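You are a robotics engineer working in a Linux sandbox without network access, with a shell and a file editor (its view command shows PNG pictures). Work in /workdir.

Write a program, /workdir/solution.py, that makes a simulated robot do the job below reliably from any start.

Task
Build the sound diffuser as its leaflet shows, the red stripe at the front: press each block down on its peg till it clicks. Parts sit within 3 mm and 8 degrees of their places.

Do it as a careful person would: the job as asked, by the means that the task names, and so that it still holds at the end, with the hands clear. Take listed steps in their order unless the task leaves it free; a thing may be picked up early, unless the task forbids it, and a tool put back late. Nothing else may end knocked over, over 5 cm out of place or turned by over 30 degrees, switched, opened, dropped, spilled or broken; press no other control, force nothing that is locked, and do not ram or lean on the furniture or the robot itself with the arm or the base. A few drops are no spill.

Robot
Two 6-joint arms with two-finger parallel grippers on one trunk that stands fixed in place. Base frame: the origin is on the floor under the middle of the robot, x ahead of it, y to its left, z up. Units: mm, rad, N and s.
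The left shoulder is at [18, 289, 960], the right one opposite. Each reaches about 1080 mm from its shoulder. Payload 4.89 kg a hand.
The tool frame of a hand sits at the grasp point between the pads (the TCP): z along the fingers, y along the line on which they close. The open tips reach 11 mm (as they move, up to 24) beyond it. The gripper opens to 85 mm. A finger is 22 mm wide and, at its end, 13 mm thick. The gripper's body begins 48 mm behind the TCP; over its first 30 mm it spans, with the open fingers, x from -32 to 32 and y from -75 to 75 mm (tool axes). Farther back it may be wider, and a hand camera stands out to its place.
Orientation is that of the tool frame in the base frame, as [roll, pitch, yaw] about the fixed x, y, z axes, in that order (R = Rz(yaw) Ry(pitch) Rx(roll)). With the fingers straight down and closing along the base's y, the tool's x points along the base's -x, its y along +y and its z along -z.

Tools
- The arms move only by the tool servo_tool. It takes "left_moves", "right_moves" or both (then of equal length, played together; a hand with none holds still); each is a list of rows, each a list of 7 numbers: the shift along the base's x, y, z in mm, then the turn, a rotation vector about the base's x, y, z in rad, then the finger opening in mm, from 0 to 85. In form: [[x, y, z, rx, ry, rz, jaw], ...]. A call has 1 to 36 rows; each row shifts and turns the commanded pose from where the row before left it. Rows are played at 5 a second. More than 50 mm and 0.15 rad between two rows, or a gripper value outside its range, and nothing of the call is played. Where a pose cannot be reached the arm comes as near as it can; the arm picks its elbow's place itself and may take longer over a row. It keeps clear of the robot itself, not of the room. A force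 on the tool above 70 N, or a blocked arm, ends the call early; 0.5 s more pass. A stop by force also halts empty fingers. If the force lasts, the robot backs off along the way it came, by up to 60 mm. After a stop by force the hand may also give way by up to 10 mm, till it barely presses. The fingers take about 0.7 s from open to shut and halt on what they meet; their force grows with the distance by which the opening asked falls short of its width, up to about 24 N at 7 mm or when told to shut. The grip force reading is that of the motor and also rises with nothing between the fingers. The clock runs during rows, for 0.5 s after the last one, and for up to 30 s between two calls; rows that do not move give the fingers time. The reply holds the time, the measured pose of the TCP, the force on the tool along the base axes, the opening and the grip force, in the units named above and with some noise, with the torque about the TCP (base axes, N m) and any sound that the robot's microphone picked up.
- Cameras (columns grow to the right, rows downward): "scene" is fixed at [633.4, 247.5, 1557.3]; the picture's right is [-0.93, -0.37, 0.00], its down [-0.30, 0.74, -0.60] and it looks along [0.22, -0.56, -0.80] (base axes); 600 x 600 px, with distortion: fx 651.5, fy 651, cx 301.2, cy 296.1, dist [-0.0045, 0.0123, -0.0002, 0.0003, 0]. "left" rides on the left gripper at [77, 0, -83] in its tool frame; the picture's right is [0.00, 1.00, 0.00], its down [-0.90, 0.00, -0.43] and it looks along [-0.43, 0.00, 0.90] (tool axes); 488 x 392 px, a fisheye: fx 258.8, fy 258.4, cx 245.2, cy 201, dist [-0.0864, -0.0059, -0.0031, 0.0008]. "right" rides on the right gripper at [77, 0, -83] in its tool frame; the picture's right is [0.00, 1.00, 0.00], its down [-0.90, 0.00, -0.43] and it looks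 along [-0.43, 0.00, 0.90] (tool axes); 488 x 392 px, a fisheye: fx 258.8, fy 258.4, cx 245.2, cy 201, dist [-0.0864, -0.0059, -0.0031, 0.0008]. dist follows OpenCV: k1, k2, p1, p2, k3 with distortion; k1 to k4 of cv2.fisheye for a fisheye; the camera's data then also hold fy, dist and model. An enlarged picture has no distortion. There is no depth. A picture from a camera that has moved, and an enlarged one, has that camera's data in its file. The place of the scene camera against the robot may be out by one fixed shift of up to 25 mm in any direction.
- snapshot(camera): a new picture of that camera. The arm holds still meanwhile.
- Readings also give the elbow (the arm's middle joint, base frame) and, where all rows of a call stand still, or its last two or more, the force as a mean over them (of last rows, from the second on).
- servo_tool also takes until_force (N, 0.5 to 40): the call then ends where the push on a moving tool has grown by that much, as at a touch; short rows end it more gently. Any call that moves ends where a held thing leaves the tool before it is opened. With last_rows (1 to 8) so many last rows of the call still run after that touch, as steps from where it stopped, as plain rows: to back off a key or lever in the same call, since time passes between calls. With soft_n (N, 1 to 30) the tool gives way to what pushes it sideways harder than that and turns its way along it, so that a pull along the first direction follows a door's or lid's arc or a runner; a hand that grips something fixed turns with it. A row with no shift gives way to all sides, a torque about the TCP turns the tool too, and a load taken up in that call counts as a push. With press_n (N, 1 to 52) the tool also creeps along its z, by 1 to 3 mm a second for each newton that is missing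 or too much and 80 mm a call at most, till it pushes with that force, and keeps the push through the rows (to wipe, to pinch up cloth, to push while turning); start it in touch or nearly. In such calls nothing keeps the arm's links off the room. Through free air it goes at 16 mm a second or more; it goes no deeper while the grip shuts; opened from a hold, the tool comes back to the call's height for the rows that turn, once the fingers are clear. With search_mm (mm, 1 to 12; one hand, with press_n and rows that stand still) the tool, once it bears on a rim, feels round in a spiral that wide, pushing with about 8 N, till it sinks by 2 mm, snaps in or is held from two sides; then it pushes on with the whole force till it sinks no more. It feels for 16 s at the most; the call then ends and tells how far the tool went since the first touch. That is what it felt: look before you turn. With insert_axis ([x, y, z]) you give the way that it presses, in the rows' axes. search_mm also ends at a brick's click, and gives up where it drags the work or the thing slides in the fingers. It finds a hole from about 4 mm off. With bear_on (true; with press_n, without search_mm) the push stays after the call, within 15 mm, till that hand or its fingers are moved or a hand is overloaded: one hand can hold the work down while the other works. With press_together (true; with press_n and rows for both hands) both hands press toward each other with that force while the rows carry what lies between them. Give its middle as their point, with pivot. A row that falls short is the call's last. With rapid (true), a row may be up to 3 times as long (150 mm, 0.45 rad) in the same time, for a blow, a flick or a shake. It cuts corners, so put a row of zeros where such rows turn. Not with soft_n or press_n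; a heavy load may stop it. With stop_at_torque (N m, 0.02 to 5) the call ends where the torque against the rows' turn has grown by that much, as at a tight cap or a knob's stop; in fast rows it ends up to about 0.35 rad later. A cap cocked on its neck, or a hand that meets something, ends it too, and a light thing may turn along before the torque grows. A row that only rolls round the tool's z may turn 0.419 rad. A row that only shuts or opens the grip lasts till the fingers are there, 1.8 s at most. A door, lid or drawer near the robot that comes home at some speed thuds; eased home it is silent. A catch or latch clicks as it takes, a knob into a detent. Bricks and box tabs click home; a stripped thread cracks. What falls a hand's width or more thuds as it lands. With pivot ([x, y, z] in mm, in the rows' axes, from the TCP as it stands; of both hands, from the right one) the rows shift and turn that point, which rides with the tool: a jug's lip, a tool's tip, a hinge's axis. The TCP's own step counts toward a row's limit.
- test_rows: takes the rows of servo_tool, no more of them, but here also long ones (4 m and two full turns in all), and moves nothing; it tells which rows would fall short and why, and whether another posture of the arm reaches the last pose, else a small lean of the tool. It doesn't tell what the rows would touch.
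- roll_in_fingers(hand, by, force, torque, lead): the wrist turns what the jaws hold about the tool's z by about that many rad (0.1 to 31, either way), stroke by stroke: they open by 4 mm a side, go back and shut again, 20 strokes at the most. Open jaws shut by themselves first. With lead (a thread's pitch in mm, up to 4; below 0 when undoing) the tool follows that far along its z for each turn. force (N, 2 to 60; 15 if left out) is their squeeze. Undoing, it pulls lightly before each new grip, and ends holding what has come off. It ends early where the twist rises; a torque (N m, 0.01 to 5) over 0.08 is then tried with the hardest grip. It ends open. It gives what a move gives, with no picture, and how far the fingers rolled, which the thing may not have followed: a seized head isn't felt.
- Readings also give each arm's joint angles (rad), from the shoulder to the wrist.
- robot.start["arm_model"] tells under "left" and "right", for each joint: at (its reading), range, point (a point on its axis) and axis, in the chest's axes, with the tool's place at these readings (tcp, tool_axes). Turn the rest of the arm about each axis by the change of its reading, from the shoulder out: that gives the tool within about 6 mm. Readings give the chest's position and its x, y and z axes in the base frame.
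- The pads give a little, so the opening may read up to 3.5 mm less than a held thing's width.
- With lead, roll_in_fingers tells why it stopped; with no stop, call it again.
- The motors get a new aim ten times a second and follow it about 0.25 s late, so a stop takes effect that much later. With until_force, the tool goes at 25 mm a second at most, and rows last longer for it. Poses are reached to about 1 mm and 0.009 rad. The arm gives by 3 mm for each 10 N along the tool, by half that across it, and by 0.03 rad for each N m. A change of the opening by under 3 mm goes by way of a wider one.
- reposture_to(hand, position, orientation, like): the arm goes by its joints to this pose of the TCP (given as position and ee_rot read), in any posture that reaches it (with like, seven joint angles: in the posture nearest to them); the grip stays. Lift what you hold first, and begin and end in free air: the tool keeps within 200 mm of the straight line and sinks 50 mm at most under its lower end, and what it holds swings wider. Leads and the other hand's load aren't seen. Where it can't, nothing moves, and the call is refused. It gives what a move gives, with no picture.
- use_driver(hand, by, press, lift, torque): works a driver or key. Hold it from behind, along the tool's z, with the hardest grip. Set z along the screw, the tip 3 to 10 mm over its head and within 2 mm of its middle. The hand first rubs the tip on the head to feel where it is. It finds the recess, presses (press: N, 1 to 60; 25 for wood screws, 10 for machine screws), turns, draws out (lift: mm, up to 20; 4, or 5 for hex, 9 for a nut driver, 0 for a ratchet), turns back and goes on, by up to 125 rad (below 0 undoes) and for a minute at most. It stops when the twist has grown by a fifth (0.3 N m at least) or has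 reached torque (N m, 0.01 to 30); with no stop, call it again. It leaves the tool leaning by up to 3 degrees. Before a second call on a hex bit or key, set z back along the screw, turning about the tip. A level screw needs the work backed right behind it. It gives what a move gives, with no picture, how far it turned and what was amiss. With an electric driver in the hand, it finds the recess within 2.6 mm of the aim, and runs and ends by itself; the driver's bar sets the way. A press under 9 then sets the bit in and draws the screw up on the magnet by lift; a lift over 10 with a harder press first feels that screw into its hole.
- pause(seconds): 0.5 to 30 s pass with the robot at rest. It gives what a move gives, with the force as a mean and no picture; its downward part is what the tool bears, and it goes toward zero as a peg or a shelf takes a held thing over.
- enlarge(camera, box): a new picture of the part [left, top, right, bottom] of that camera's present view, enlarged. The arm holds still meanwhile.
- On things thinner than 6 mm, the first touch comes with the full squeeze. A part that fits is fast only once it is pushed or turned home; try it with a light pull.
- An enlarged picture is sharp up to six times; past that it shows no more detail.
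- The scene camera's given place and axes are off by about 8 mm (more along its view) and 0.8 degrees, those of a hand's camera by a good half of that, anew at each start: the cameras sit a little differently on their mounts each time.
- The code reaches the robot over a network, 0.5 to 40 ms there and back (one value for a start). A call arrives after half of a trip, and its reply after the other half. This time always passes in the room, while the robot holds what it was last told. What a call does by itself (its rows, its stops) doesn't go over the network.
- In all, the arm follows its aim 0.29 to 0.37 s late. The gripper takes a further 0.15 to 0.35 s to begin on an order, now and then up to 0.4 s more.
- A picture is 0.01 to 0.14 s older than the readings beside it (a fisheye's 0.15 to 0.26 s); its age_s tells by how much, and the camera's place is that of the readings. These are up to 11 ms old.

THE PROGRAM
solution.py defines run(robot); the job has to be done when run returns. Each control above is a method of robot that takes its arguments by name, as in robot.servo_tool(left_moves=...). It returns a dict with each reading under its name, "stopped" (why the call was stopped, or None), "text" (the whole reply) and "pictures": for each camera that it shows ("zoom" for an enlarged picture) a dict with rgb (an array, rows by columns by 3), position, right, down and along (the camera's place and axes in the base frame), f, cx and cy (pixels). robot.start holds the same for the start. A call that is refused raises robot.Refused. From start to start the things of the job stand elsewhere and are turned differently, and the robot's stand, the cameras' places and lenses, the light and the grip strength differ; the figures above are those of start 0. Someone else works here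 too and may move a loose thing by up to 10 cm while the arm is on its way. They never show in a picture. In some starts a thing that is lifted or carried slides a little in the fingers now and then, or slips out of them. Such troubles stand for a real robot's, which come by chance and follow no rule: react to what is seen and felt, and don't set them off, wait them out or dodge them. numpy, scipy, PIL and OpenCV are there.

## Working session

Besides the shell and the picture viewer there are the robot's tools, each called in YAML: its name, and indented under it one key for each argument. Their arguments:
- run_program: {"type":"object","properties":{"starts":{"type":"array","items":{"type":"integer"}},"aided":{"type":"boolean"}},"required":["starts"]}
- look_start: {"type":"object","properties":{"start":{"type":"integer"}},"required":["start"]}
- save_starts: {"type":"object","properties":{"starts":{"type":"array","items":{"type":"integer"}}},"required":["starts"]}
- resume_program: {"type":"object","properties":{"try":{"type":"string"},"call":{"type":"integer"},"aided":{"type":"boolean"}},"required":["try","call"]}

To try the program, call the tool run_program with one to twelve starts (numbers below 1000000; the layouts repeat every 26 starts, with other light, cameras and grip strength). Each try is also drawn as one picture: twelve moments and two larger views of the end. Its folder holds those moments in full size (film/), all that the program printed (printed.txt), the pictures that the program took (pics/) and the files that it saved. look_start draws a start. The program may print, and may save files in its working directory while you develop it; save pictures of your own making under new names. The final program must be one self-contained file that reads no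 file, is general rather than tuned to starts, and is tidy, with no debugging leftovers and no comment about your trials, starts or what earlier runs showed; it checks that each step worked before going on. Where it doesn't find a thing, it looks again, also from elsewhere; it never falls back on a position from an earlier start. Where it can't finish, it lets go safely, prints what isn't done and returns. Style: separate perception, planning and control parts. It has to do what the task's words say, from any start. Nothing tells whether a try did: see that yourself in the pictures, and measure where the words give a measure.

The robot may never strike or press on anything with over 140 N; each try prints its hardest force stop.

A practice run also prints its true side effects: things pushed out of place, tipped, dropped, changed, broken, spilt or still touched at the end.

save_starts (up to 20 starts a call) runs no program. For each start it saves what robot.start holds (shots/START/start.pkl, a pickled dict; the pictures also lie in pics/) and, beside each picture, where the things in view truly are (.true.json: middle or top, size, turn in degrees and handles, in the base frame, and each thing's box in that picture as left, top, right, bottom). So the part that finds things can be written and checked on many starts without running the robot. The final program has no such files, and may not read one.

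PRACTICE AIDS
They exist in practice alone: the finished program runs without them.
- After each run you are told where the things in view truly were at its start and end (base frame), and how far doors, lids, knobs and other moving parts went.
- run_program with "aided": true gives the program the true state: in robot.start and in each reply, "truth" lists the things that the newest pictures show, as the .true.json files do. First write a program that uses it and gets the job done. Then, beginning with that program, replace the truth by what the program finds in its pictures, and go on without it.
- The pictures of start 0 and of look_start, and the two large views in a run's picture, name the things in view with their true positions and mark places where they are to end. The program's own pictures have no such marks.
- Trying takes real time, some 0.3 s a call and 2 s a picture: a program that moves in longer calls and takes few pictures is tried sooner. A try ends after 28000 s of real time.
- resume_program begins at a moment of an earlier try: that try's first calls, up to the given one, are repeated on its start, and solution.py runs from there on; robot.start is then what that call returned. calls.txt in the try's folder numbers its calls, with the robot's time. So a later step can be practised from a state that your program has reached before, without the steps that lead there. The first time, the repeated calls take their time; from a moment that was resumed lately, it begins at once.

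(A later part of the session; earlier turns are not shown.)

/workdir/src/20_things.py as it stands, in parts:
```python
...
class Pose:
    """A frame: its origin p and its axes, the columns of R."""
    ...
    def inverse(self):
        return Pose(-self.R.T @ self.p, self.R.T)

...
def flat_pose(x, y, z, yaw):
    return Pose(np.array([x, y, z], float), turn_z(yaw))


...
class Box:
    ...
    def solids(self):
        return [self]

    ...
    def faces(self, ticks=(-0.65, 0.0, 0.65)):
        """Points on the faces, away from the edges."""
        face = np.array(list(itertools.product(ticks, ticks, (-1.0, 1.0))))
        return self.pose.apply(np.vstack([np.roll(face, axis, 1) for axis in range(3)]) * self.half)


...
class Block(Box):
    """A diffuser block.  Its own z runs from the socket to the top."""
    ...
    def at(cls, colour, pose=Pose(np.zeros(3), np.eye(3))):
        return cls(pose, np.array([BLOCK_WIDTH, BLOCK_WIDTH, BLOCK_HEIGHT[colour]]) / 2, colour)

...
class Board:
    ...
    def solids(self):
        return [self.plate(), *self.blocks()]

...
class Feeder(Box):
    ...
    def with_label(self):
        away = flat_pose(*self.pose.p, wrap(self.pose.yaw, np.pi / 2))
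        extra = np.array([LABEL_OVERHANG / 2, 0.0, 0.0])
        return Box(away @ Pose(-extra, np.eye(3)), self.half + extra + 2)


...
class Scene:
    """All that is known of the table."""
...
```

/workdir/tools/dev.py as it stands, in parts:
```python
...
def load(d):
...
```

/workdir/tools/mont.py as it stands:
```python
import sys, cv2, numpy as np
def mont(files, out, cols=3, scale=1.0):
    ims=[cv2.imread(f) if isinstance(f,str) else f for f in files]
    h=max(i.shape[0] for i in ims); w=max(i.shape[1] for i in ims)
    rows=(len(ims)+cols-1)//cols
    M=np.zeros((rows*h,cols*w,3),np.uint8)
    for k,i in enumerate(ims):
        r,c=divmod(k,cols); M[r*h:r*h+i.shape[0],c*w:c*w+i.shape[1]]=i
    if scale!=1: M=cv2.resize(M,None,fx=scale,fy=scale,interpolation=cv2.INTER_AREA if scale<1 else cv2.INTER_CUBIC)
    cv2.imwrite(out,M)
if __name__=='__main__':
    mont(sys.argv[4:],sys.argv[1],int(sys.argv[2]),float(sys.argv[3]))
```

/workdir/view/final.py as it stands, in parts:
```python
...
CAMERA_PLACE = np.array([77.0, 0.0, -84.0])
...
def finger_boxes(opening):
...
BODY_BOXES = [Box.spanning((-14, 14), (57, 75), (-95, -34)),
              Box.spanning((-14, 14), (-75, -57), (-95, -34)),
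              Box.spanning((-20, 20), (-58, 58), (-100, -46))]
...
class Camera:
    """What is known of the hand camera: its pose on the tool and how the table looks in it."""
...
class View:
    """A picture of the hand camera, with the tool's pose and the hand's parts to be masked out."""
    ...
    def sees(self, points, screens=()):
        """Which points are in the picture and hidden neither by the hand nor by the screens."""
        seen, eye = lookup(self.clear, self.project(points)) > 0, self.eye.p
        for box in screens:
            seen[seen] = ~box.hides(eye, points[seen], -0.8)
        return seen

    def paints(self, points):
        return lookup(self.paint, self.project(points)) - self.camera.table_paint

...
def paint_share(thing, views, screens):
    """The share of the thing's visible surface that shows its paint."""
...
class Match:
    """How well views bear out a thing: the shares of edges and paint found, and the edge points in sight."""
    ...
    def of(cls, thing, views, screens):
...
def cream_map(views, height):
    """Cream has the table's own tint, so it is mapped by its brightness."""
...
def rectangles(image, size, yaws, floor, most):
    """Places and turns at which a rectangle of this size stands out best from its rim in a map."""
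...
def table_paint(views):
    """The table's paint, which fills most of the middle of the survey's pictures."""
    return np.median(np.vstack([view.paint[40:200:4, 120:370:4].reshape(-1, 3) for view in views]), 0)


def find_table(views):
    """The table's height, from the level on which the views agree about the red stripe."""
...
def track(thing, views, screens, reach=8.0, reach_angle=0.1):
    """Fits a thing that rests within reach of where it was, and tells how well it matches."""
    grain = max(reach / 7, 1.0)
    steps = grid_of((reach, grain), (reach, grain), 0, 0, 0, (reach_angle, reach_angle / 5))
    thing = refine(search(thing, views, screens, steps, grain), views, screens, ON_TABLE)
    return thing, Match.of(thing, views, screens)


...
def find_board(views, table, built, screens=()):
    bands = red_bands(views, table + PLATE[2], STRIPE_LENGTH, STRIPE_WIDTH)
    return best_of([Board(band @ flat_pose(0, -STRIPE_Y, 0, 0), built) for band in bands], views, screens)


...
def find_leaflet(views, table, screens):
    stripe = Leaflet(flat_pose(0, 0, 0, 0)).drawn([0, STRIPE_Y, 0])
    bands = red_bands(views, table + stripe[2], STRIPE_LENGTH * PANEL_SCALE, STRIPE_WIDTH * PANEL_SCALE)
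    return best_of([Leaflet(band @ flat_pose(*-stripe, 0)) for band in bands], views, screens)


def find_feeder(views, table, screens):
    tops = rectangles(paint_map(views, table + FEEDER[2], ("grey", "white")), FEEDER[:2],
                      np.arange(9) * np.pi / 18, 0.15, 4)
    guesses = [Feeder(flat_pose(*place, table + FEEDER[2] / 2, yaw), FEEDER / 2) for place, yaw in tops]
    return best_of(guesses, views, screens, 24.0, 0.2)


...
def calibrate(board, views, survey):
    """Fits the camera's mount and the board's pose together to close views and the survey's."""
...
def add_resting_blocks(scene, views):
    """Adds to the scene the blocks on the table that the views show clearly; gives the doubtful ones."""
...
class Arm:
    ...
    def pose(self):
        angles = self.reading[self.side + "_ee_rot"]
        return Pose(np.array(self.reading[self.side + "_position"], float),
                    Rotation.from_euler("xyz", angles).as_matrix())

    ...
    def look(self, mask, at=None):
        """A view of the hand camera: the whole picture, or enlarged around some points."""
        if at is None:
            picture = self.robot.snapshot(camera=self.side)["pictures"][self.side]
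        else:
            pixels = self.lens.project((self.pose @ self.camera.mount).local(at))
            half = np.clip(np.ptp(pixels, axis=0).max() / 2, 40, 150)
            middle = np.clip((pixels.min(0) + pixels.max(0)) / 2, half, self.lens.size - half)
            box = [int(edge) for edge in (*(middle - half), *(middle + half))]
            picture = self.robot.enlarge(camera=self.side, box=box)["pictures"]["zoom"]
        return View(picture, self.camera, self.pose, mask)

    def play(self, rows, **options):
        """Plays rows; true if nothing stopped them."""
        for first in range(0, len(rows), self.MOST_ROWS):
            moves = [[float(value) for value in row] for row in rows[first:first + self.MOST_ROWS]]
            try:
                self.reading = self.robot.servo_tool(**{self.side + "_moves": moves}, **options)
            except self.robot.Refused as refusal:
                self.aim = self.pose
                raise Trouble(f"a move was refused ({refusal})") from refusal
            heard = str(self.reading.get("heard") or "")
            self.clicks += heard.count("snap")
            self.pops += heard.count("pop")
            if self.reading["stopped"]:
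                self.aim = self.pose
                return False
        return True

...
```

```bash
cd /workdir && cat src/42_fit.py src/20_things.py
```

```text
CLEAR_EDGE, VIEW_SLACK = 0.15, 1.5


class Trace:
    """The edges of a thing that one view should show, and what the picture holds across them."""

    def __init__(self, view, thing, screens):
        points, directions, haze = thing.outline(view.eye.p)
        seen = view.sees(points, [*thing.solids(), *screens])
        self.view, self.points, self.haze = view, points[seen], haze[seen]
        self.pixels = view.project(self.points)
        along = view.project(self.points + directions[seen]) - self.pixels
        self.normals = unit(along[:, ::-1] * [1, -1] + 1e-9)
        slope = np.stack([((view.project(self.points + axis) - self.pixels) * self.normals).sum(1)
                          for axis in np.eye(3)], -1)
        self.scale = np.linalg.norm(slope, axis=1)
        self.across = unit(slope)

    def motion(self, frame):
        """How far each edge point moves across the line of sight for a step of the frame."""
        lever = np.cross(self.points - frame.p, self.across)
        return np.hstack([self.across @ frame.R, lever @ frame.R])

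    def contrast(self, offsets, width=0.0):
        """The change of colour across each edge point, at these offsets from it."""
        middle = self.pixels[:, None] + (self.scale[:, None] * self.normals)[:, None] * offsets[:, None]
        half = (np.maximum(1.0, self.scale * width / 2)[:, None] * self.normals)[:, None]
        near, far = lookup(self.view.rgb, middle - half), lookup(self.view.rgb, middle + half)
        level = lookup(self.view.rgb, self.pixels).mean(-1)[:, None] + 30
        change = far - near
        change += 1.5 * (change - change.mean(-1, keepdims=True))
        return np.linalg.norm(change, axis=-1) / level

    def misses(self, window):
        """The offset of the best edge near each point, and how much it is to be trusted."""
        offsets = np.linspace(-window, window, 41)
        contrast = self.contrast(offsets)
        peaks = np.zeros_like(contrast, bool)
        peaks[:, 1:-1] = (contrast[:, 1:-1] >= contrast[:, :-2]) & (contrast[:, 1:-1] > contrast[:, 2:])
        merit = peaks * contrast * (1 - 0.5 * (offsets / window) ** 2)
        return offsets[merit.argmax(1)], np.clip(merit.max(1) / CLEAR_EDGE, 0, 1) ** 2


def grid_of(*ranges):
    """All combinations of steps, from a (reach, spacing) pair or 0 for each of six freedoms."""
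    ticks = [np.linspace(-r[0], r[0], 2 * round(r[0] / r[1]) + 1) if r else [0.0] for r in ranges]
    return np.stack(np.meshgrid(*ticks), -1).reshape(-1, 6)


def stepped(thing, axes, step):
    """The thing, shifted by step[:3] and turned about its origin by step[3:], both in these axes."""
    return thing.posed(Pose(thing.pose.p + axes @ step[:3], turn(axes @ step[3:]) @ thing.pose.R))


def search(thing, views, screens, steps, grain, axes=np.eye(3)):
    """The thing, moved by the step that lays its edges best on those in the views."""
    total = np.zeros(len(steps))
    for view in views:
        trace = Trace(view, thing, screens)
        if len(trace.points):
            index = np.rint(trace.motion(Pose(thing.pose.p, axes)) @ steps.T * (2 / grain)).astype(int)
            reach = np.abs(index).max()
            contrast = trace.contrast(np.arange(-reach, reach + 1) * grain / 2, grain)
            total += np.take_along_axis(contrast / (contrast + 2 * CLEAR_EDGE), index + reach, 1).sum(0)
    return stepped(thing, axes, steps[total.argmax()]) if total.any() else thing


def refine(thing, views, screens, spread, mount_spread=np.zeros(6), windows=(2.5, 1.8, 1.5, 1.5), axes=np.eye(3)):
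    """Fits the thing's pose, and the camera's mount if that is left free, to the edges.

    The spreads say how far each of the six freedoms is expected to be off.
    """
    spread, camera = np.concatenate([spread, mount_spread]), views[0].camera
    moved = np.zeros(12)
    for window in windows:
        rows, misses, trusts, noises = [], [], [], []
        for view in views:
            trace = Trace(view, thing, screens)
            miss, trust = trace.misses(window)
            rows.append(np.hstack([trace.motion(Pose(thing.pose.p, axes)), -trace.motion(view.eye)]) * spread)
            misses.append(miss)
            trusts.append(trust)
            noises.append(np.hypot(0.35 / trace.scale, 0.1 * window) + trace.haze)
        rows, misses, trusts, noises = map(np.concatenate, (rows, misses, trusts, noises))
        step = np.zeros(12)
        for _ in range(6):
            weights = trusts / (noises ** 2 + (misses - rows @ step) ** 2) / 6
            weighted = rows.T * weights
            step = np.linalg.solve(weighted @ rows + np.eye(12), weighted @ misses - moved)
        moved += step
        thing = stepped(thing, axes, step[:6] * spread[:6])
        camera.mount = camera.mount.nudged(step[6:] * spread[6:])
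    return thing


def paint_share(thing, views, screens):
    """The share of the thing's visible surface that shows its paint."""
    screens, likes = [*thing.solids(), *screens], [np.zeros(0)]
    for names, points in thing.patches():
        likes += [likeness(view.paints(points[view.sees(points, screens)]), *names) for view in views]
    likes = np.concatenate(likes)
    return likes.sum() / max(len(likes), 1)


@dataclass
class Match:
    """How well views bear out a thing: the shares of edges and paint found, and the edge points in sight."""
    edges: float
    paint: float
    sight: int

    @property
    def merit(self):
        return self.edges * self.paint

    @property
    def plausible(self):
        return self.edges > 0.55 and self.paint > 0.4

    @property
    def sure(self):
        return self.edges > 0.66 and self.paint > 0.55 and self.sight > 40

    @property
    def clear(self):
        return self.sure and self.edges > 0.8

    @property
    def refuted(self):
        return self.edges < 0.5 and self.sight > 40

    @classmethod
    def of(cls, thing, views, screens):
        hits = []
        for view in views:
            trace = Trace(view, thing, screens)
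            miss, trust = trace.misses(2.5)
            # A view as a whole may be out by about a millimetre.
            weighted = trace.across.T * trust * (np.abs(miss) < VIEW_SLACK)
            miss -= trace.across @ np.linalg.solve(weighted @ trace.across + 3 * np.eye(3), weighted @ miss)
            hits += list(np.sqrt(trust) * (np.abs(miss) < 0.5 + 0.7 / trace.scale + trace.haze / 2))
        return cls(sum(hits) / max(len(hits), 1), paint_share(thing, views, screens), len(hits))


# ======================================================================================
# The things of the job
# ======================================================================================

BLOCK_WIDTH = 40.0
BLOCK_HEIGHT = {"cream": 30.0, "orange": 55.0, "teal": 80.0, "brown": 105.0}  # leaflet's order
BLOCK_BEVEL = 1.2
SHADES = {"cream": ("cream", "table", "shadow", "white"), "orange": ("orange", "amber"),
          "teal": ("teal",), "brown": ("brown",)}  # the paints that a colour shows, by the light on it

PLATE, PLATE_BEVEL = np.array([194.0, 164.0, 18.0]), 1.2
ROWS, COLUMNS, PITCH = 3, 4, 41.0
PEG_SETBACK, PEG_WIDTH, PEG_HEIGHT, PEG_BEVEL = 6.0, 12.0, 13.0, 2.0
STRIPE_LENGTH, STRIPE_WIDTH, STRIPE_Y = 185.0, 15.0, -72.0
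FRONT_YAW, FRONT_TOLERANCE, FRONT_LIMIT = np.radians([-90.0, 8.0, 30.0])
PEGS = list(itertools.product(range(ROWS), range(COLUMNS)))  # row 0 is next to the stripe

SHEET, SHEET_TILT = np.array([420.0, 297.0, 2.0]), 1.085
PANEL_MIDDLE, PANEL_SCALE = np.array([127.0, 69.0, 0.0]), 0.629  # "from above", on the sheet
FEEDER, LABEL_OVERHANG = np.array([118.0, 120.0, 75.0]), 26.0

UP = np.array([0.0, 0.0, 1.0])


def unit(vector):
    return vector / np.linalg.norm(vector, axis=-1, keepdims=True)


def wrap(angle, period=2 * np.pi):
    return (angle + period / 2) % period - period / 2


def turn(vector):
    return Rotation.from_rotvec(vector).as_matrix()


def turn_z(angle):
    c, s = np.cos(angle), np.sin(angle)
    return np.array([[c, -s, 0.0], [s, c, 0.0], [0.0, 0.0, 1.0]])


def turn_vector(matrix):
    return Rotation.from_matrix(matrix).as_rotvec()


@dataclass(frozen=True, eq=False)
class Pose:
    """A frame: its origin p and its axes, the columns of R."""
    p: np.ndarray
    R: np.ndarray

    def __matmul__(self, other):
        return Pose(self.p + self.R @ other.p, self.R @ other.R)

    def inverse(self):
        return Pose(-self.R.T @ self.p, self.R.T)

    def apply(self, points):
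        return points @ self.R.T + self.p

    def local(self, points):
        return (points - self.p) @ self.R

    def shifted(self, shift):
        return Pose(self.p + shift, self.R)

    def raised(self, height):
        return self.shifted(UP * height)

    def nudged(self, step):
        """Shifted by step[:3] and turned by step[3:], both in its own axes."""
        return self @ Pose(np.asarray(step[:3], float), turn(step[3:]))

    def near(self, other):
        return np.linalg.norm(self.p - other.p) < 8 and np.abs(self.R - other.R).max() < 0.1

    @property
    def yaw(self):
        return np.arctan2(self.R[1, 0], self.R[0, 0])


def flat_pose(x, y, z, yaw):
    return Pose(np.array([x, y, z], float), turn_z(yaw))


CORNERS = np.array(list(itertools.product((-1.0, 1.0), repeat=3)))


@dataclass(eq=False)
class Box:
    """A cuboid: the pose of its middle and half its size."""
    pose: Pose
    half: np.ndarray

    @classmethod
    def spanning(cls, x, y, z):
        limits = np.sort(np.array([x, y, z], float))
        return cls(Pose(limits.mean(1), np.eye(3)), np.ptp(limits, axis=1) / 2)

    def carried_by(self, frame):
        return self.posed(frame @ self.pose)

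    def corners(self, margin=0.0):
        return self.pose.apply(CORNERS * (self.half + margin))

    @property
    def top(self):
        return self.pose.p[2] + np.abs(self.pose.R[2]) @ self.half

    @property
    def bottom(self):
        return 2 * self.pose.p[2] - self.top

    def distance(self, points):
        """Signed distance of points from the surface."""
        excess = np.abs(self.pose.local(points)) - self.half
        return np.linalg.norm(np.maximum(excess, 0), axis=-1) + np.minimum(excess.max(-1), 0)

    def hides(self, eye, points, margin=0.0):
        """Whether the cuboid stands between the eye and each point."""
        start = self.pose.local(eye)
        way = self.pose.local(points) - start
        way[np.abs(way) < 1e-9] = 1e-9
        a, b = (-self.half - margin - start) / way, (self.half + margin - start) / way
        enter, leave = np.minimum(a, b).max(-1), np.maximum(a, b).min(-1)
        return (enter < leave) & (enter < 1) & (leave > 0)

    def skin(self, spacing):
        """Points all over the surface."""
        ticks = [np.linspace(-h, h, int(np.ceil(2 * h / spacing)) + 1) for h in self.half]
        grid = np.stack(np.meshgrid(*ticks), -1).reshape(-1, 3)
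        return self.pose.apply(grid[(np.abs(grid) > self.half - 1e-6).any(1)])

    def overlaps(self, others, depth=3.0):
        """Whether it reaches this deep into any of the other cuboids."""
        points = np.vstack([self.skin(10), Box(self.pose, self.half / 2).skin(15)])
        return any((other.distance(points) < -depth).any() for other in others)

    def posed(self, pose):
        return replace(self, pose=pose)

    def solids(self):
        return [self]

    def outline(self, eye, spacing=5.0, level_bevel=0.0):
        """Points on the edges that show from the eye, their directions and their haziness in mm."""
        eye, axes = self.pose.local(eye), np.eye(3)
        rows = [np.zeros((0, 7))]
        for axis, first, second in itertools.product(range(3), (-1, 1), (-1, 1)):
            a, b = first * axes[axis - 1], second * axes[axis - 2]
            corner, bevel = (a + b) * self.half, level_bevel * (axis < 2)
            over_a, over_b = (eye - corner) @ a, (eye - corner) @ b
            if max(over_a, over_b) <= 0:
                continue
            if min(over_a, over_b) > 0:
                corner, haze = corner - bevel * (a + b) / 2, bevel
            else:
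                corner, haze = corner - bevel * (a if (over_a > over_b) == (over_a + over_b > 0) else b), 0.0
            length = self.half[axis] - 2.5
            ticks = np.linspace(-length, length, int(2 * length / spacing) + 1)
            rows.append(np.array([*corner, *axes[axis], haze]) + ticks[:, None] * np.eye(7)[axis])
        rows = np.vstack(rows)
        return self.pose.apply(rows[:, :3]), rows[:, 3:6] @ self.pose.R.T, rows[:, 6]

    def faces(self, ticks=(-0.65, 0.0, 0.65)):
        """Points on the faces, away from the edges."""
        face = np.array(list(itertools.product(ticks, ticks, (-1.0, 1.0))))
        return self.pose.apply(np.vstack([np.roll(face, axis, 1) for axis in range(3)]) * self.half)


@dataclass(eq=False)
class Block(Box):
    """A diffuser block.  Its own z runs from the socket to the top."""
    colour: str = ""

    @classmethod
    def at(cls, colour, pose=Pose(np.zeros(3), np.eye(3))):
        return cls(pose, np.array([BLOCK_WIDTH, BLOCK_WIDTH, BLOCK_HEIGHT[colour]]) / 2, colour)

    def resting(self, place, yaw, tilt):
        """The block standing (tilt 0) or lying (a quarter turn) on a place."""
        axes = turn_z(yaw) @ turn([0.0, tilt, 0.0])
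        return self.posed(Pose(place + UP * (np.abs(axes[2]) @ self.half), axes))

    def flipped(self):
        return self.posed(self.pose.nudged([0, 0, 0, 0, np.pi, 0]))

    def outline(self, eye):
        return super().outline(eye, 3.0, BLOCK_BEVEL)

    def patches(self):
        """Points on the surface, with the paints that they may show."""
        return [(SHADES[self.colour], self.faces())]

    def graspable_turns(self):
        """Of the four poses about its own z in which it looks the same, those whose y is not steep."""
        poses = [self.pose @ flat_pose(0, 0, 0, k * np.pi / 2) for k in range(4)]
        return [pose for pose in poses if abs(pose.R[2, 1]) < 0.75]

    @property
    def level(self):
        """Whether one of its faces looks up, more or less."""
        return np.abs(self.pose.R[2]).max() > 0.9

    @property
    def upright(self):
        return self.pose.R[2, 2] > 0.99


@dataclass(eq=False)
class Board:
    """The peg board.  Its frame lies in the plate's top, with y pointing away from the stripe."""
    pose: Pose
    built: dict = field(default_factory=dict)

    @property
    def table(self):
        return self.pose.p[2] - PLATE[2]

    @property
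    def turn_to_front(self):
        """The turn that would bring the stripe to the side that faces the robot."""
        return wrap(FRONT_YAW - self.pose.yaw)

    @property
    def askew(self):
        """Whether it needs turning.  An empty board is held to half the tolerance."""
        return abs(self.turn_to_front) > FRONT_TOLERANCE * (1.0 if self.built else 0.5)

    @staticmethod
    def peg_place(peg):
        row, column = peg
        return np.array([(column - (COLUMNS - 1) / 2) * PITCH,
                         (row - (ROWS - 1) / 2) * PITCH + PEG_SETBACK, 0.0])

    def seat(self, peg, colour):
        """A block of this colour as it sits on this peg."""
        middle = self.peg_place(peg) + UP * BLOCK_HEIGHT[colour] / 2
        return Block.at(colour, self.pose @ Pose(middle, np.eye(3)))

    def blocks(self):
        return [self.seat(peg, colour) for peg, colour in self.built.items()]

    def plate(self):
        return Box(self.pose.raised(-PLATE[2] / 2), PLATE / 2)

    def free_pegs(self):
        half = np.array([PEG_WIDTH, PEG_WIDTH, PEG_HEIGHT]) / 2
        return [Box(self.pose @ Pose(self.peg_place(peg) + UP * half[2], np.eye(3)), half)
                for peg in PEGS if peg not in self.built]

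    def handles(self):
        """Each two neighbouring free pegs as one cuboid, with its y running from one to the other."""
        half = np.array([PEG_WIDTH, PITCH + PEG_WIDTH, PEG_HEIGHT]) / 2
        places = [self.peg_place(peg) for peg in PEGS if peg not in self.built]
        for first, second in itertools.permutations(places, 2):
            x, y, _ = second - first
            if np.hypot(x, y) < PITCH + 1:
                yield Box(self.pose @ flat_pose(*(first + second)[:2] / 2, half[2], np.arctan2(-x, y)), half)

    def stripe(self):
        return Box(self.pose @ flat_pose(0, STRIPE_Y, 0, 0), np.array([STRIPE_LENGTH, STRIPE_WIDTH, 0]) / 2)

    def posed(self, pose):
        return replace(self, pose=pose)

    def solids(self):
        return [self.plate(), *self.blocks()]

    def outline(self, eye):
        parts = [self.plate().outline(eye, 6.0, PLATE_BEVEL), self.stripe().outline(eye, 6.0)]
        parts += [block.outline(eye) for block in self.blocks()]
        parts += [peg.outline(eye, 6.0, PEG_BEVEL) for peg in self.free_pegs()]
        return map(np.concatenate, zip(*parts))

    def patches(self):
        stripe = [(x, STRIPE_Y, 0) for x in np.linspace(-85, 85, 40) if abs(x) > 35]
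        plate = [self.peg_place(peg) + (side * 17, 17, 0) for peg in PEGS for side in (-1, 1)]
        patches = [(("red",), self.pose.apply(np.array(stripe))), (("grey",), self.pose.apply(np.array(plate)))]
        return patches + [patch for block in self.blocks() for patch in block.patches()]


@dataclass(eq=False)
class Leaflet:
    """The leaning leaflet.  Its frame lies on the table, at the sheet's lower edge under the panel."""
    pose: Pose

    def on_sheet(self, place):
        leaning = self.pose @ Pose(np.zeros(3), turn([SHEET_TILT, 0.0, 0.0]))
        return leaning @ Pose(place - [PANEL_MIDDLE[0], 0, 0], np.eye(3))

    def drawn(self, places):
        """Where places on the board are drawn in the panel."""
        return self.on_sheet(PANEL_MIDDLE).apply(np.asarray(places) * PANEL_SCALE)

    def posed(self, pose):
        return Leaflet(pose)

    def solids(self):
        return [Box(self.on_sheet(SHEET * [0, 0.5, -0.5]), SHEET / 2)]

    def outline(self, eye):
        frames = [(np.zeros(3), PLATE[:2]), (np.array([0, STRIPE_Y, 0]), (STRIPE_LENGTH, STRIPE_WIDTH))]
        frames += [(Board.peg_place(peg), (BLOCK_WIDTH, BLOCK_WIDTH)) for peg in PEGS]
        parts = [Box(self.on_sheet(PANEL_MIDDLE + place * PANEL_SCALE), np.append(size, 0) * PANEL_SCALE / 2)
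                 .outline(eye) for place, size in frames]
        return map(np.concatenate, zip(*parts))

    def patches(self):
        ticks = np.linspace(-70, 70, 12)
        paper = [(side * (PLATE[0] / 2 + 9), y, 0) for y in ticks for side in (-1, 1)]
        return [(("red",), self.drawn([(x, STRIPE_Y, 0) for x in ticks])),
                (("white", "cream", "table"), self.drawn(paper))]


class Feeder(Box):
    """The label feeder that stands beside the blocks.  Its label sticks out towards the robot."""

    def patches(self):
        return [(("grey", "white"), self.faces())]

    def with_label(self):
        away = flat_pose(*self.pose.p, wrap(self.pose.yaw, np.pi / 2))
        extra = np.array([LABEL_OVERHANG / 2, 0.0, 0.0])
        return Box(away @ Pose(-extra, np.eye(3)), self.half + extra + 2)


@dataclass
class Scene:
    """All that is known of the table."""
    board: Board = None
    loose: list = field(default_factory=list)
    fixtures: list = field(default_factory=list)
    pattern: dict = field(default_factory=dict)
    tabletop: np.ndarray = None  # the outline of an area that is sure to be table
    load: Block = None  # the block in the hand, in the tool's frame
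    tried: list = field(default_factory=list)  # the tool's poses in the moves that have just failed

    def without(self, *blocks):
        return replace(self, loose=[block for block in self.loose if block not in blocks])

    def solids(self):
        return self.loose + self.board.solids() + self.fixtures

    def obstacles(self):
        """What the hand must keep clear of.  A finger may just brush a peg's chamfer."""
        pegs = [Box(peg.pose, peg.half - [3.2, 3.2, 0.0]) for peg in self.board.free_pegs()]
        return self.solids() + pegs

    def blocks(self):
        return self.loose + self.board.blocks()

    @property
    def seated(self):
        return len(self.board.built) if self.board else 0

    def lacks(self, colour):
        """How many blocks of a colour are not accounted for."""
        return len(PEGS) // len(BLOCK_HEIGHT) - sum(block.colour == colour for block in self.blocks())

    def lacking(self):
        return [colour for colour in BLOCK_HEIGHT if self.lacks(colour) > 0]

    def inland(self, place):
        """How far a place lies inside the area that is sure to be table."""
        return cv2.pointPolygonTest(self.tabletop, (float(place[0]), float(place[1])), True)

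    def has_room_for(self, block):
        """Whether a block could be at rest there: on or against something, and inside nothing."""
        height = block.bottom - self.board.table
        supported = height < 5 or block.overlaps(self.solids() + self.board.free_pegs(), -5.0)
        return supported and height > -6 and not block.overlaps(self.solids(), 5.0)

    def stands(self, block):
        return block.upright and block.bottom < self.board.table + 5

    def open_pegs(self, colour):
        return [peg for peg in PEGS if self.pattern[peg] == colour and peg not in self.board.built]

    def peg_under(self, block):
        """The peg that a loose block has slid onto, if it is one of its own."""
        for peg in self.open_pegs(block.colour):
            off = block.pose.p - self.board.seat(peg, block.colour).pose.p
            if block.upright and np.linalg.norm(off[:2]) < 3 and off[2] < 9:
                return peg
        return None

    def next_colour(self):
        return next((colour for colour in BLOCK_HEIGHT if self.open_pegs(colour)), None)
```

```bash
cd /workdir && python3 - <<'E'
from PIL import Image, ImageDraw
d='runs/031_start1016/pics/'
names=['004_right','006_right','016_right','048_right','050_right','059_right','029_zoom','031_zoom','034_zoom','037_zoom','039_zoom','042_zoom']
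W,H=488,392
im=Image.new('RGB',(W*3,H*4))
for i,n in enumerate(names):
    p=Image.open(d+n+'.png').convert('RGB'); p.thumbnail((W,H))
    ImageDraw.Draw(p).text((4,4),n,fill=(255,255,0))
    im.paste(p,((i%3)*W,(i//3)*H))
im.save('view/m1016.png')
E
```

```text
(no output)
```

View /workdir/view/m1016.png

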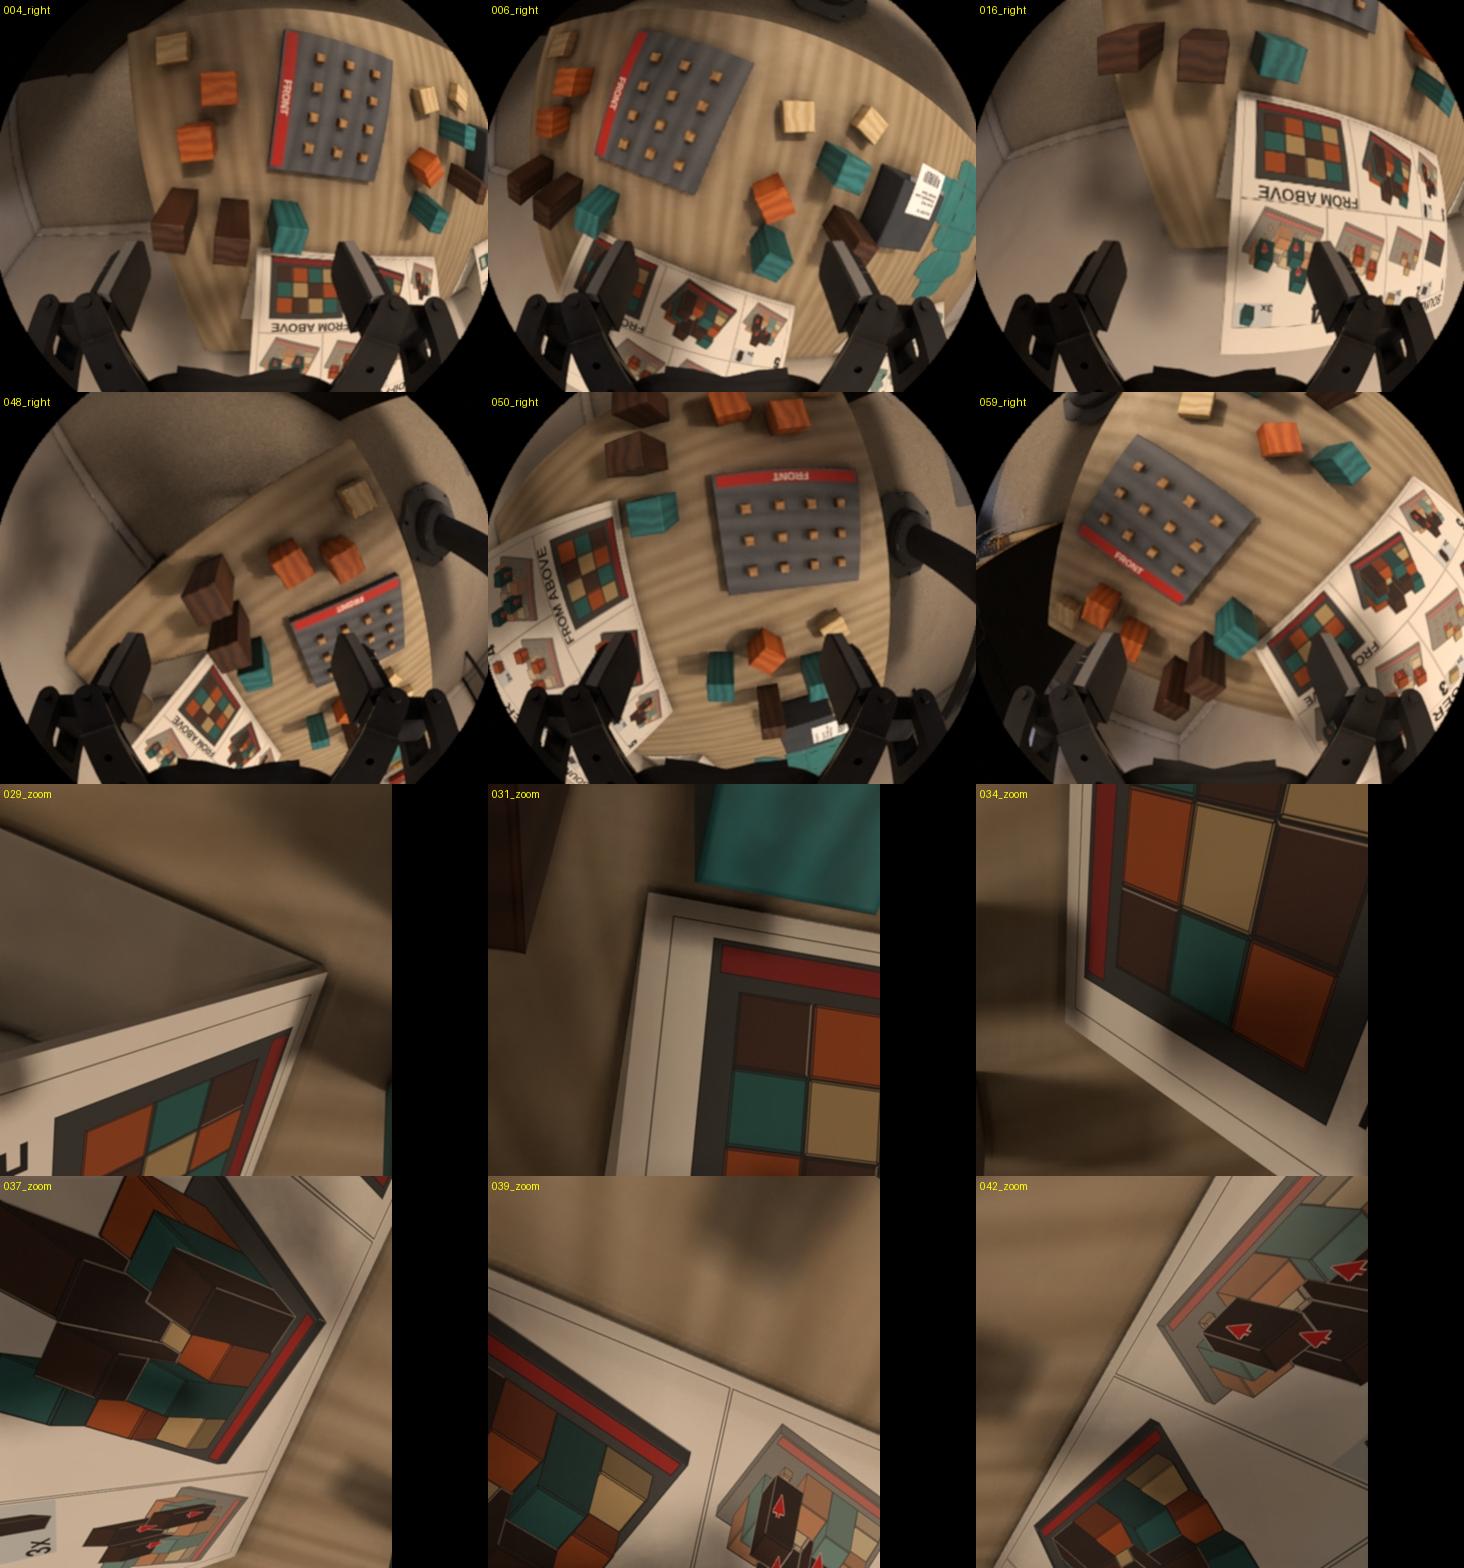

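```bash
cd /workdir && cat >> tools/dev.py <<'E'

def pic_views(d,names=None,cam=None,opening=85.0):
    """Views rebuilt from a run's pics folder."""
    import json
    from PIL import Image
    fs=sorted(f for f in glob.glob(d+'/pics/*.json') if '.true' not in f and ('right' in f.split('/')[-1] or 'zoom' in f.split('/')[-1]))
    j0=json.load(open(d+'/pics/000_right.json'))
    nominal=Pose(CAMERA_PLACE,Rotation.from_matrix(np.diag([-1.,1,-1]).T@np.c_[j0['right'],j0['down'],j0['along']]).as_matrix())
    nominal=Pose(CAMERA_PLACE,Rotation.from_matrix(np.c_[[0,1,0],[-0.9018,0,-0.4321],[-0.4321,0,0.9018]]).as_matrix())
    cam=cam or Camera(nominal); out={}
    for f in fs:
        n=int(f.split('/')[-1][:3])
        if names is not None and n not in names: continue
        j=json.load(open(f)); j['rgb']=np.array(Image.open(f[:-5]+'.png').convert('RGB'))
        eye=Pose(np.array(j['position']),Rotation.from_matrix(np.c_[j['right'],j['down'],j['along']]).as_matrix())
        out[n]=View(j,cam,eye@nominal.inverse(),finger_boxes(opening)+BODY_BOXES)
    return cam,out
E
cat > exp/t31.py <<'E'
exec(open('/workdir/tools/dev.py').read())
def log(*a): print(*a)
d='runs/031_start1016'
cam,V=pic_views(d,range(1,60))
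sv=[V[k] for k in (4,6,8,11,13,16)]; close=[V[k] for k in (19,21,24,26)]; more=[V[k] for k in (48,50,52,55,57,59)]
print(V[4].tool.p, V[4].tool.R)
cam.table_paint=table_paint(sv)
b=find_board(sv,find_table(sv),{}); b=calibrate(b,close,sv); print(b.pose.p,cam.mount.p,Match.of(b,close,[]))
sc=Scene(b); lf=find_leaflet(sv,b.table,b.solids()); fd=find_feeder(sv,b.table,b.solids())
sc.fixtures=lf.solids()+[fd.with_label()]
dbt=add_resting_blocks(sc,sv); print([(k.colour,k.pose.p) for k in dbt])
true=Block.at('cream',flat_pose(638,-566,755,np.radians(-93)))
for vs in (sv,more):
    print(track(true,vs,sc.solids(),10,.25)[1], paint_share(true,vs,sc.solids()))
    for v in vs:
        P=true.faces(); P=P[v.sees(P,[true]+sc.solids())]
        if len(P): print('  ',Match.of(true,[v],sc.solids()),np.median(v.paints(P),0))
    img=cream_map(vs,b.table+30)
    print([(p,round(y,2)) for p,y in rectangles(img,(40,40),np.arange(9)*np.pi/18,0.02,30)])
    cv2.imwrite('view/cm%d.png'%(vs is more),cv2.resize(np.clip(128+img*128,0,255).astype('uint8'),None,fx=2,fy=2))
mont(['view/cm0.png','view/cm1.png'],'view/cm.png',2)
pickle.dump((cam,sc),open('exp/s1016.pkl','wb')) if 0 else None
E
python3 exp/t31.py
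```

```text
[ 775.07 -492.68 1001.44] [[-0.99  0.1  -0.  ]
 [ 0.1   0.99  0.  ]
 [ 0.    0.   -1.  ]]
[ 734.52 -362.49  758.77] [ 70.29   2.46 -78.65] M(0.89 0.97 1756)
    brown [ 856.46 -585.19  793.27] 1 M(0.94 0.88 510)
    brown [845.02 -78.21 793.27] 1 M(0.96 0.84 700)
    brown [ 879.91 -515.2   793.27] 1 M(0.92 0.88 559)
    teal [ 889.65 -443.93  780.77] 1 M(0.97 0.85 725)
    teal [ 898.87 -182.9   780.77] 1 M(0.97 0.88 815)
    teal [ 752.7  -124.43  780.77] 1 M(0.96 0.76 588)
    orange [ 702.51 -511.58  768.27] 1 M(0.98 1.00 217)
    orange [ 763.82 -545.99  768.27] 1 M(0.91 0.99 246)
    orange [ 821.28 -199.18  768.27] 1 M(0.94 0.99 581)
    cream [685.46 -88.08 755.77] 1 M(0.86 1.00 280)
[('cream', array([ 708.44, -195.19,  755.77])), ('cream', array([1192.8 ,  305.15,  755.77])), ('cream', array([ 996.85, -323.15,  755.77])), ('cream', array([1035.62, -187.13,  755.77])), ('cream', array([ 975.39, -475.49,  755.77])), ('cream', array([1059.21,  140.89,  755.77])), ('cream', array([1094.66,  165.52,  755.77])), ('cream', array([ 709.58, -198.91,  760.77])), ('cream', array([ 973.42, -473.67,  760.77])), ('cream', array([1185.73,  240.22,  760.77])), ('cream', array([ 997.98, -323.44,  760.77])), ('cream', array([1090.63,  195.11,  760.77])), ('cream', array([1121.16,  187.45,  760.77])), ('cream', array([1090.95,  156.82,  760.77]))]
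M(0.78 0.74 198) 0.6818224075786946
   M(0.64 0.68 99) [ 0.08 -0.14 -0.61]
   M(0.83 0.69 99) [ 0.07 -0.17 -0.6 ]
[(array([ 708., -195.]), np.float64(0.35)), (array([684., -90.]), np.float64(1.22)), (array([768.,  57.]), np.float64(0.0)), (array([1197.,  297.]), np.float64(0.17)), (array([1002., -324.]), np.float64(0.52)), (array([1026., -186.]), np.float64(1.22)), (array([ 975., -483.]), np.float64(0.35)), (array([738.,  57.]), np.float64(0.0)), (array([1011., -216.]), np.float64(1.05)), (array([1068.,  147.]), np.float64(0.7)), (array([1092.,  165.]), np.float64(0.35)), (array([1140., -405.]), np.float64(1.05)), (array([1161.,   -6.]), np.float64(0.7)), (array([1161., -120.]), np.float64(0.7)), (array([1140.,  204.]), np.float64(0.17)), (array([1194.,   18.]), np.float64(0.52)), (array([1086.,  204.]), np.float64(0.0)), (array([1098.,  264.]), np.float64(1.22)), (array([ 702., -513.]), np.float64(0.0)), (array([480., -42.]), np.float64(0.7)), (array([1035., -108.]), np.float64(1.05)), (array([ 762., -198.]), np.float64(0.0)), (array([ 639., -567.]), np.float64(1.4)), (array([621., 225.]), np.float64(0.0)), (array([ 612., -201.]), np.float64(0.0)), (array([618., 285.]), np.float64(0.0)), (array([621., 255.]), np.float64(0.0)), (array([1116., -486.]), np.float64(1.4)), (array([ 612., -234.]), np.float64(0.0)), (array([609.,  30.]), np.float64(0.0))]
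M(0.80 0.89 416) 0.8633845763920192
   M(0.64 0.96 99) [ 0.03 -0.11 -0.59]
   M(0.73 0.21 23) [ 0.11 -0.18 -0.86]
   M(0.90 1.00 99) [ 0.01 -0.1   0.13]
   M(0.65 0.97 99) [ 0.04 -0.13 -0.39]
   M(0.63 0.64 99) [ 0.08 -0.17 -0.52]
[(array([ 708., -195.]), np.float64(0.35)), (array([684., -87.]), np.float64(1.22)), (array([ 999., -321.]), np.float64(0.87)), (array([1050.,  294.]), np.float64(0.7)), (array([765.,  45.]), np.float64(1.4)), (array([1086.,  231.]), np.float64(0.0)), (array([ 966., -480.]), np.float64(1.22)), (array([1026., -336.]), np.float64(1.22)), (array([1041., -105.]), np.float64(0.0)), (array([1155.,  216.]), np.float64(0.35)), (array([1026., -186.]), np.float64(1.22)), (array([ 636., -570.]), np.float64(0.0)), (array([1089.,  159.]), np.float64(0.17)), (array([1197., -621.]), np.float64(0.0)), (array([ 762., -555.]), np.float64(0.0)), (array([480., 216.]), np.float64(0.0)), (array([603.,  -6.]), np.float64(0.0)), (array([1197.,  183.]), np.float64(0.7)), (array([1155.,  -78.]), np.float64(0.0)), (array([1086.,  195.]), np.float64(0.0)), (array([1071., -498.]), np.float64(0.0)), (array([1059.,  150.]), np.float64(0.35)), (array([606., 297.]), np.float64(0.0)), (array([1125., -336.]), np.float64(0.17)), (array([1095.,  -90.]), np.float64(0.35)), (array([1167., -621.]), np.float64(0.0)), (array([1095., -189.]), np.float64(1.22)), (array([1170., -126.]), np.float64(0.17)), (array([606., 267.]), np.float64(0.0)), (array([1008., -222.]), np.float64(1.05))]
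```

View /workdir/view/cm.png

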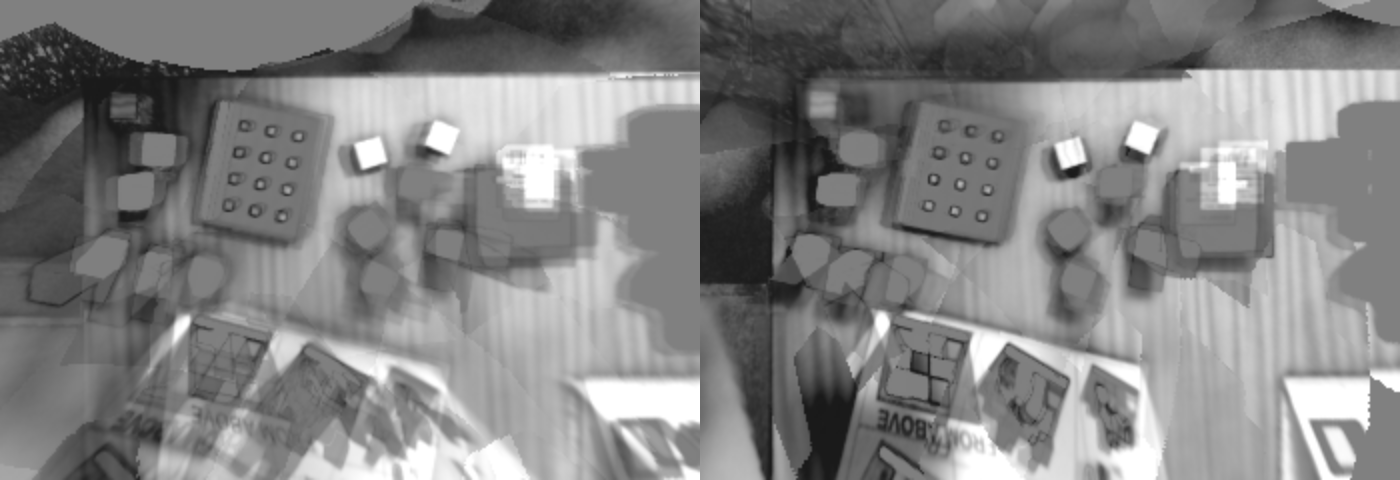

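```bash
cd /workdir && awk '{print $1,$2,$4}' runs/031_start1014/calls.txt | sed -n '290,450p' | tr '\n' ';' | sed 's/servo_tool/S/g; s/snapshot/P/g; s/enlarge/E/g; s/  */ /g'; echo; ls runs/031_start1014/pics | grep -v json | tail -n 135 | tr '\n' ' ' | sed 's/.png//g'; ls runs/031_start1014/film
```

```text
290 563.1 S;291 563.2 E;292 567.6 S;293 567.6 E;294 568.1 P;295 571.0 S;296 571.1 E;297 571.5 P;298 573.0 S;299 574.2 S;300 575.4 S;301 576.6 S;302 581.1 S;303 584.3 S;304 587.1 S;305 587.9 S;306 589.5 S;307 591.0 S;308 591.8 S;309 595.5 S;310 595.5 P;311 596.9 S;312 599.7 S;313 600.9 S;314 602.1 S;315 603.8 S;316 603.8 E;317 607.0 S;318 607.0 E;319 607.4 P;320 609.4 S;321 609.4 E;322 609.8 P;323 611.3 S;324 612.6 S;325 613.8 S;326 615.0 S;327 621.5 S;328 624.5 S;329 627.2 S;330 628.0 S;331 629.4 S;332 630.9 S;333 631.7 S;334 634.4 S;335 634.4 P;336 635.8 S;337 639.2 S;338 640.4 S;339 642.2 S;340 642.2 E;341 645.1 S;342 646.5 S;343 648.6 S;344 648.6 P;345 651.0 S;346 651.1 P;347 653.4 S;348 653.4 P;349 655.2 S;350 655.3 P;351 657.8 S;352 657.8 P;353 660.3 S;354 660.3 P;355 680.8 S;356 680.8 P;357 683.1 S;358 683.1 P;359 685.4 S;360 685.5 P;361 689.8 S;362 689.8 P;363 692.0 S;364 692.0 P;365 694.3 S;366 694.4 P;367 719.9 S;368 719.9 P;369 721.2 S;370 724.7 S;371 725.9 S;372 727.1 S;373 728.9 S;374 728.9 E;375 732.6 S;376 732.6 E;377 733.1 P;378 735.0 S;379 735.0 E;380 735.5 P;381 737.1 S;382 738.3 S;383 739.5 S;384 740.7 S;385 747.2 S;386 750.4 S;387 753.4 S;388 754.2 S;389 756.3 S;390 757.7 S;391 758.5 S;392 760.0 S;393 762.4 S;394 762.4 P;395 764.7 S;396 764.7 P;397 767.0 S;398 767.0 P;399 768.9 S;400 768.9 P;401 771.4 S;402 771.4 P;403 773.9 S;404 773.9 P;405 788.9 S;406 788.9 P;407 791.2 S;408 791.2 P;409 793.5 S;410 793.5 P;411 797.8 S;412 797.8 P;413 800.1 S;414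 800.1 P;415 802.4 S;416 802.4 P;417 819.2 S;418 821.8 S;419 821.9 P;420 824.1 S;421 824.1 P;422 826.4 S;423 826.4 P;424 828.3 S;425 828.3 P;426 830.8 S;427 830.8 P;428 833.3 S;429 833.3 P;430 848.6 S;431 848.6 P;432 850.9 S;433 850.9 P;434 853.2 S;435 853.2 P;436 857.5 S;437 857.5 P;438 859.8 S;439 859.8 P;440 862.1 S;441 862.1 P;442 890.8 S;443 890.8 E;444 894.7 S;445 894.7 E;446 898.6 S;447 898.7 E;448 904.2 S;449 907.7 S;450 907.7 P;
175_zoom 176_right 178_zoom 179_right 192_right 199_zoom 201_zoom 202_right 204_zoom 205_right 216_right 222_zoom 225_zoom 226_right 228_zoom 229_right 241_right 247_zoom 249_zoom 250_right 252_zoom 253_right 267_right 274_zoom 276_zoom 277_right 279_zoom 280_right 294_right 300_zoom 302_zoom 303_right 305_zoom 306_right 320_right 326_zoom 328_zoom 329_right 331_zoom 332_right 346_right 352_zoom 355_zoom 356_right 358_zoom 359_right 372_right 378_zoom 382_right 384_right 386_right 388_right 390_right 392_right 395_right 397_right 399_right 401_right 403_right 405_right 408_right 414_zoom 416_zoom 417_right 419_zoom 420_right 435_right 437_right 439_right 441_right 443_right 445_right 447_right 449_right 451_right 453_right 456_right 458_right 461_right 463_right 465_right 467_right 469_right 471_right 474_right 476_right 478_right 480_right 482_right 484_right 486_zoom 489_zoom 491_zoom 494_right 496_right 498_right 500_right 502_right 504_right 506_right 508_right 511_right 513_right 515_right 517_right 520_right 522_right 524_right 526_right 528_right 530_right 533_right 535_right 537_right 539_right 541_right 543_right 545_zoom 547_zoom 549_zoom 553_right 555_right 557_right 559_right 561_right 563_right 565_right 567_right 569_right 571_right 573_right 575_right 578_zoom 580_zoom 582_zoom 00_0s.png
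01_30s.png
02_129s.png
03_161s.png
04_207s.png
05_266s.png
06_371s.png
07_463s.png
08_574s.png
09_720s.png
10_1009s.png
11_1153s.png
```

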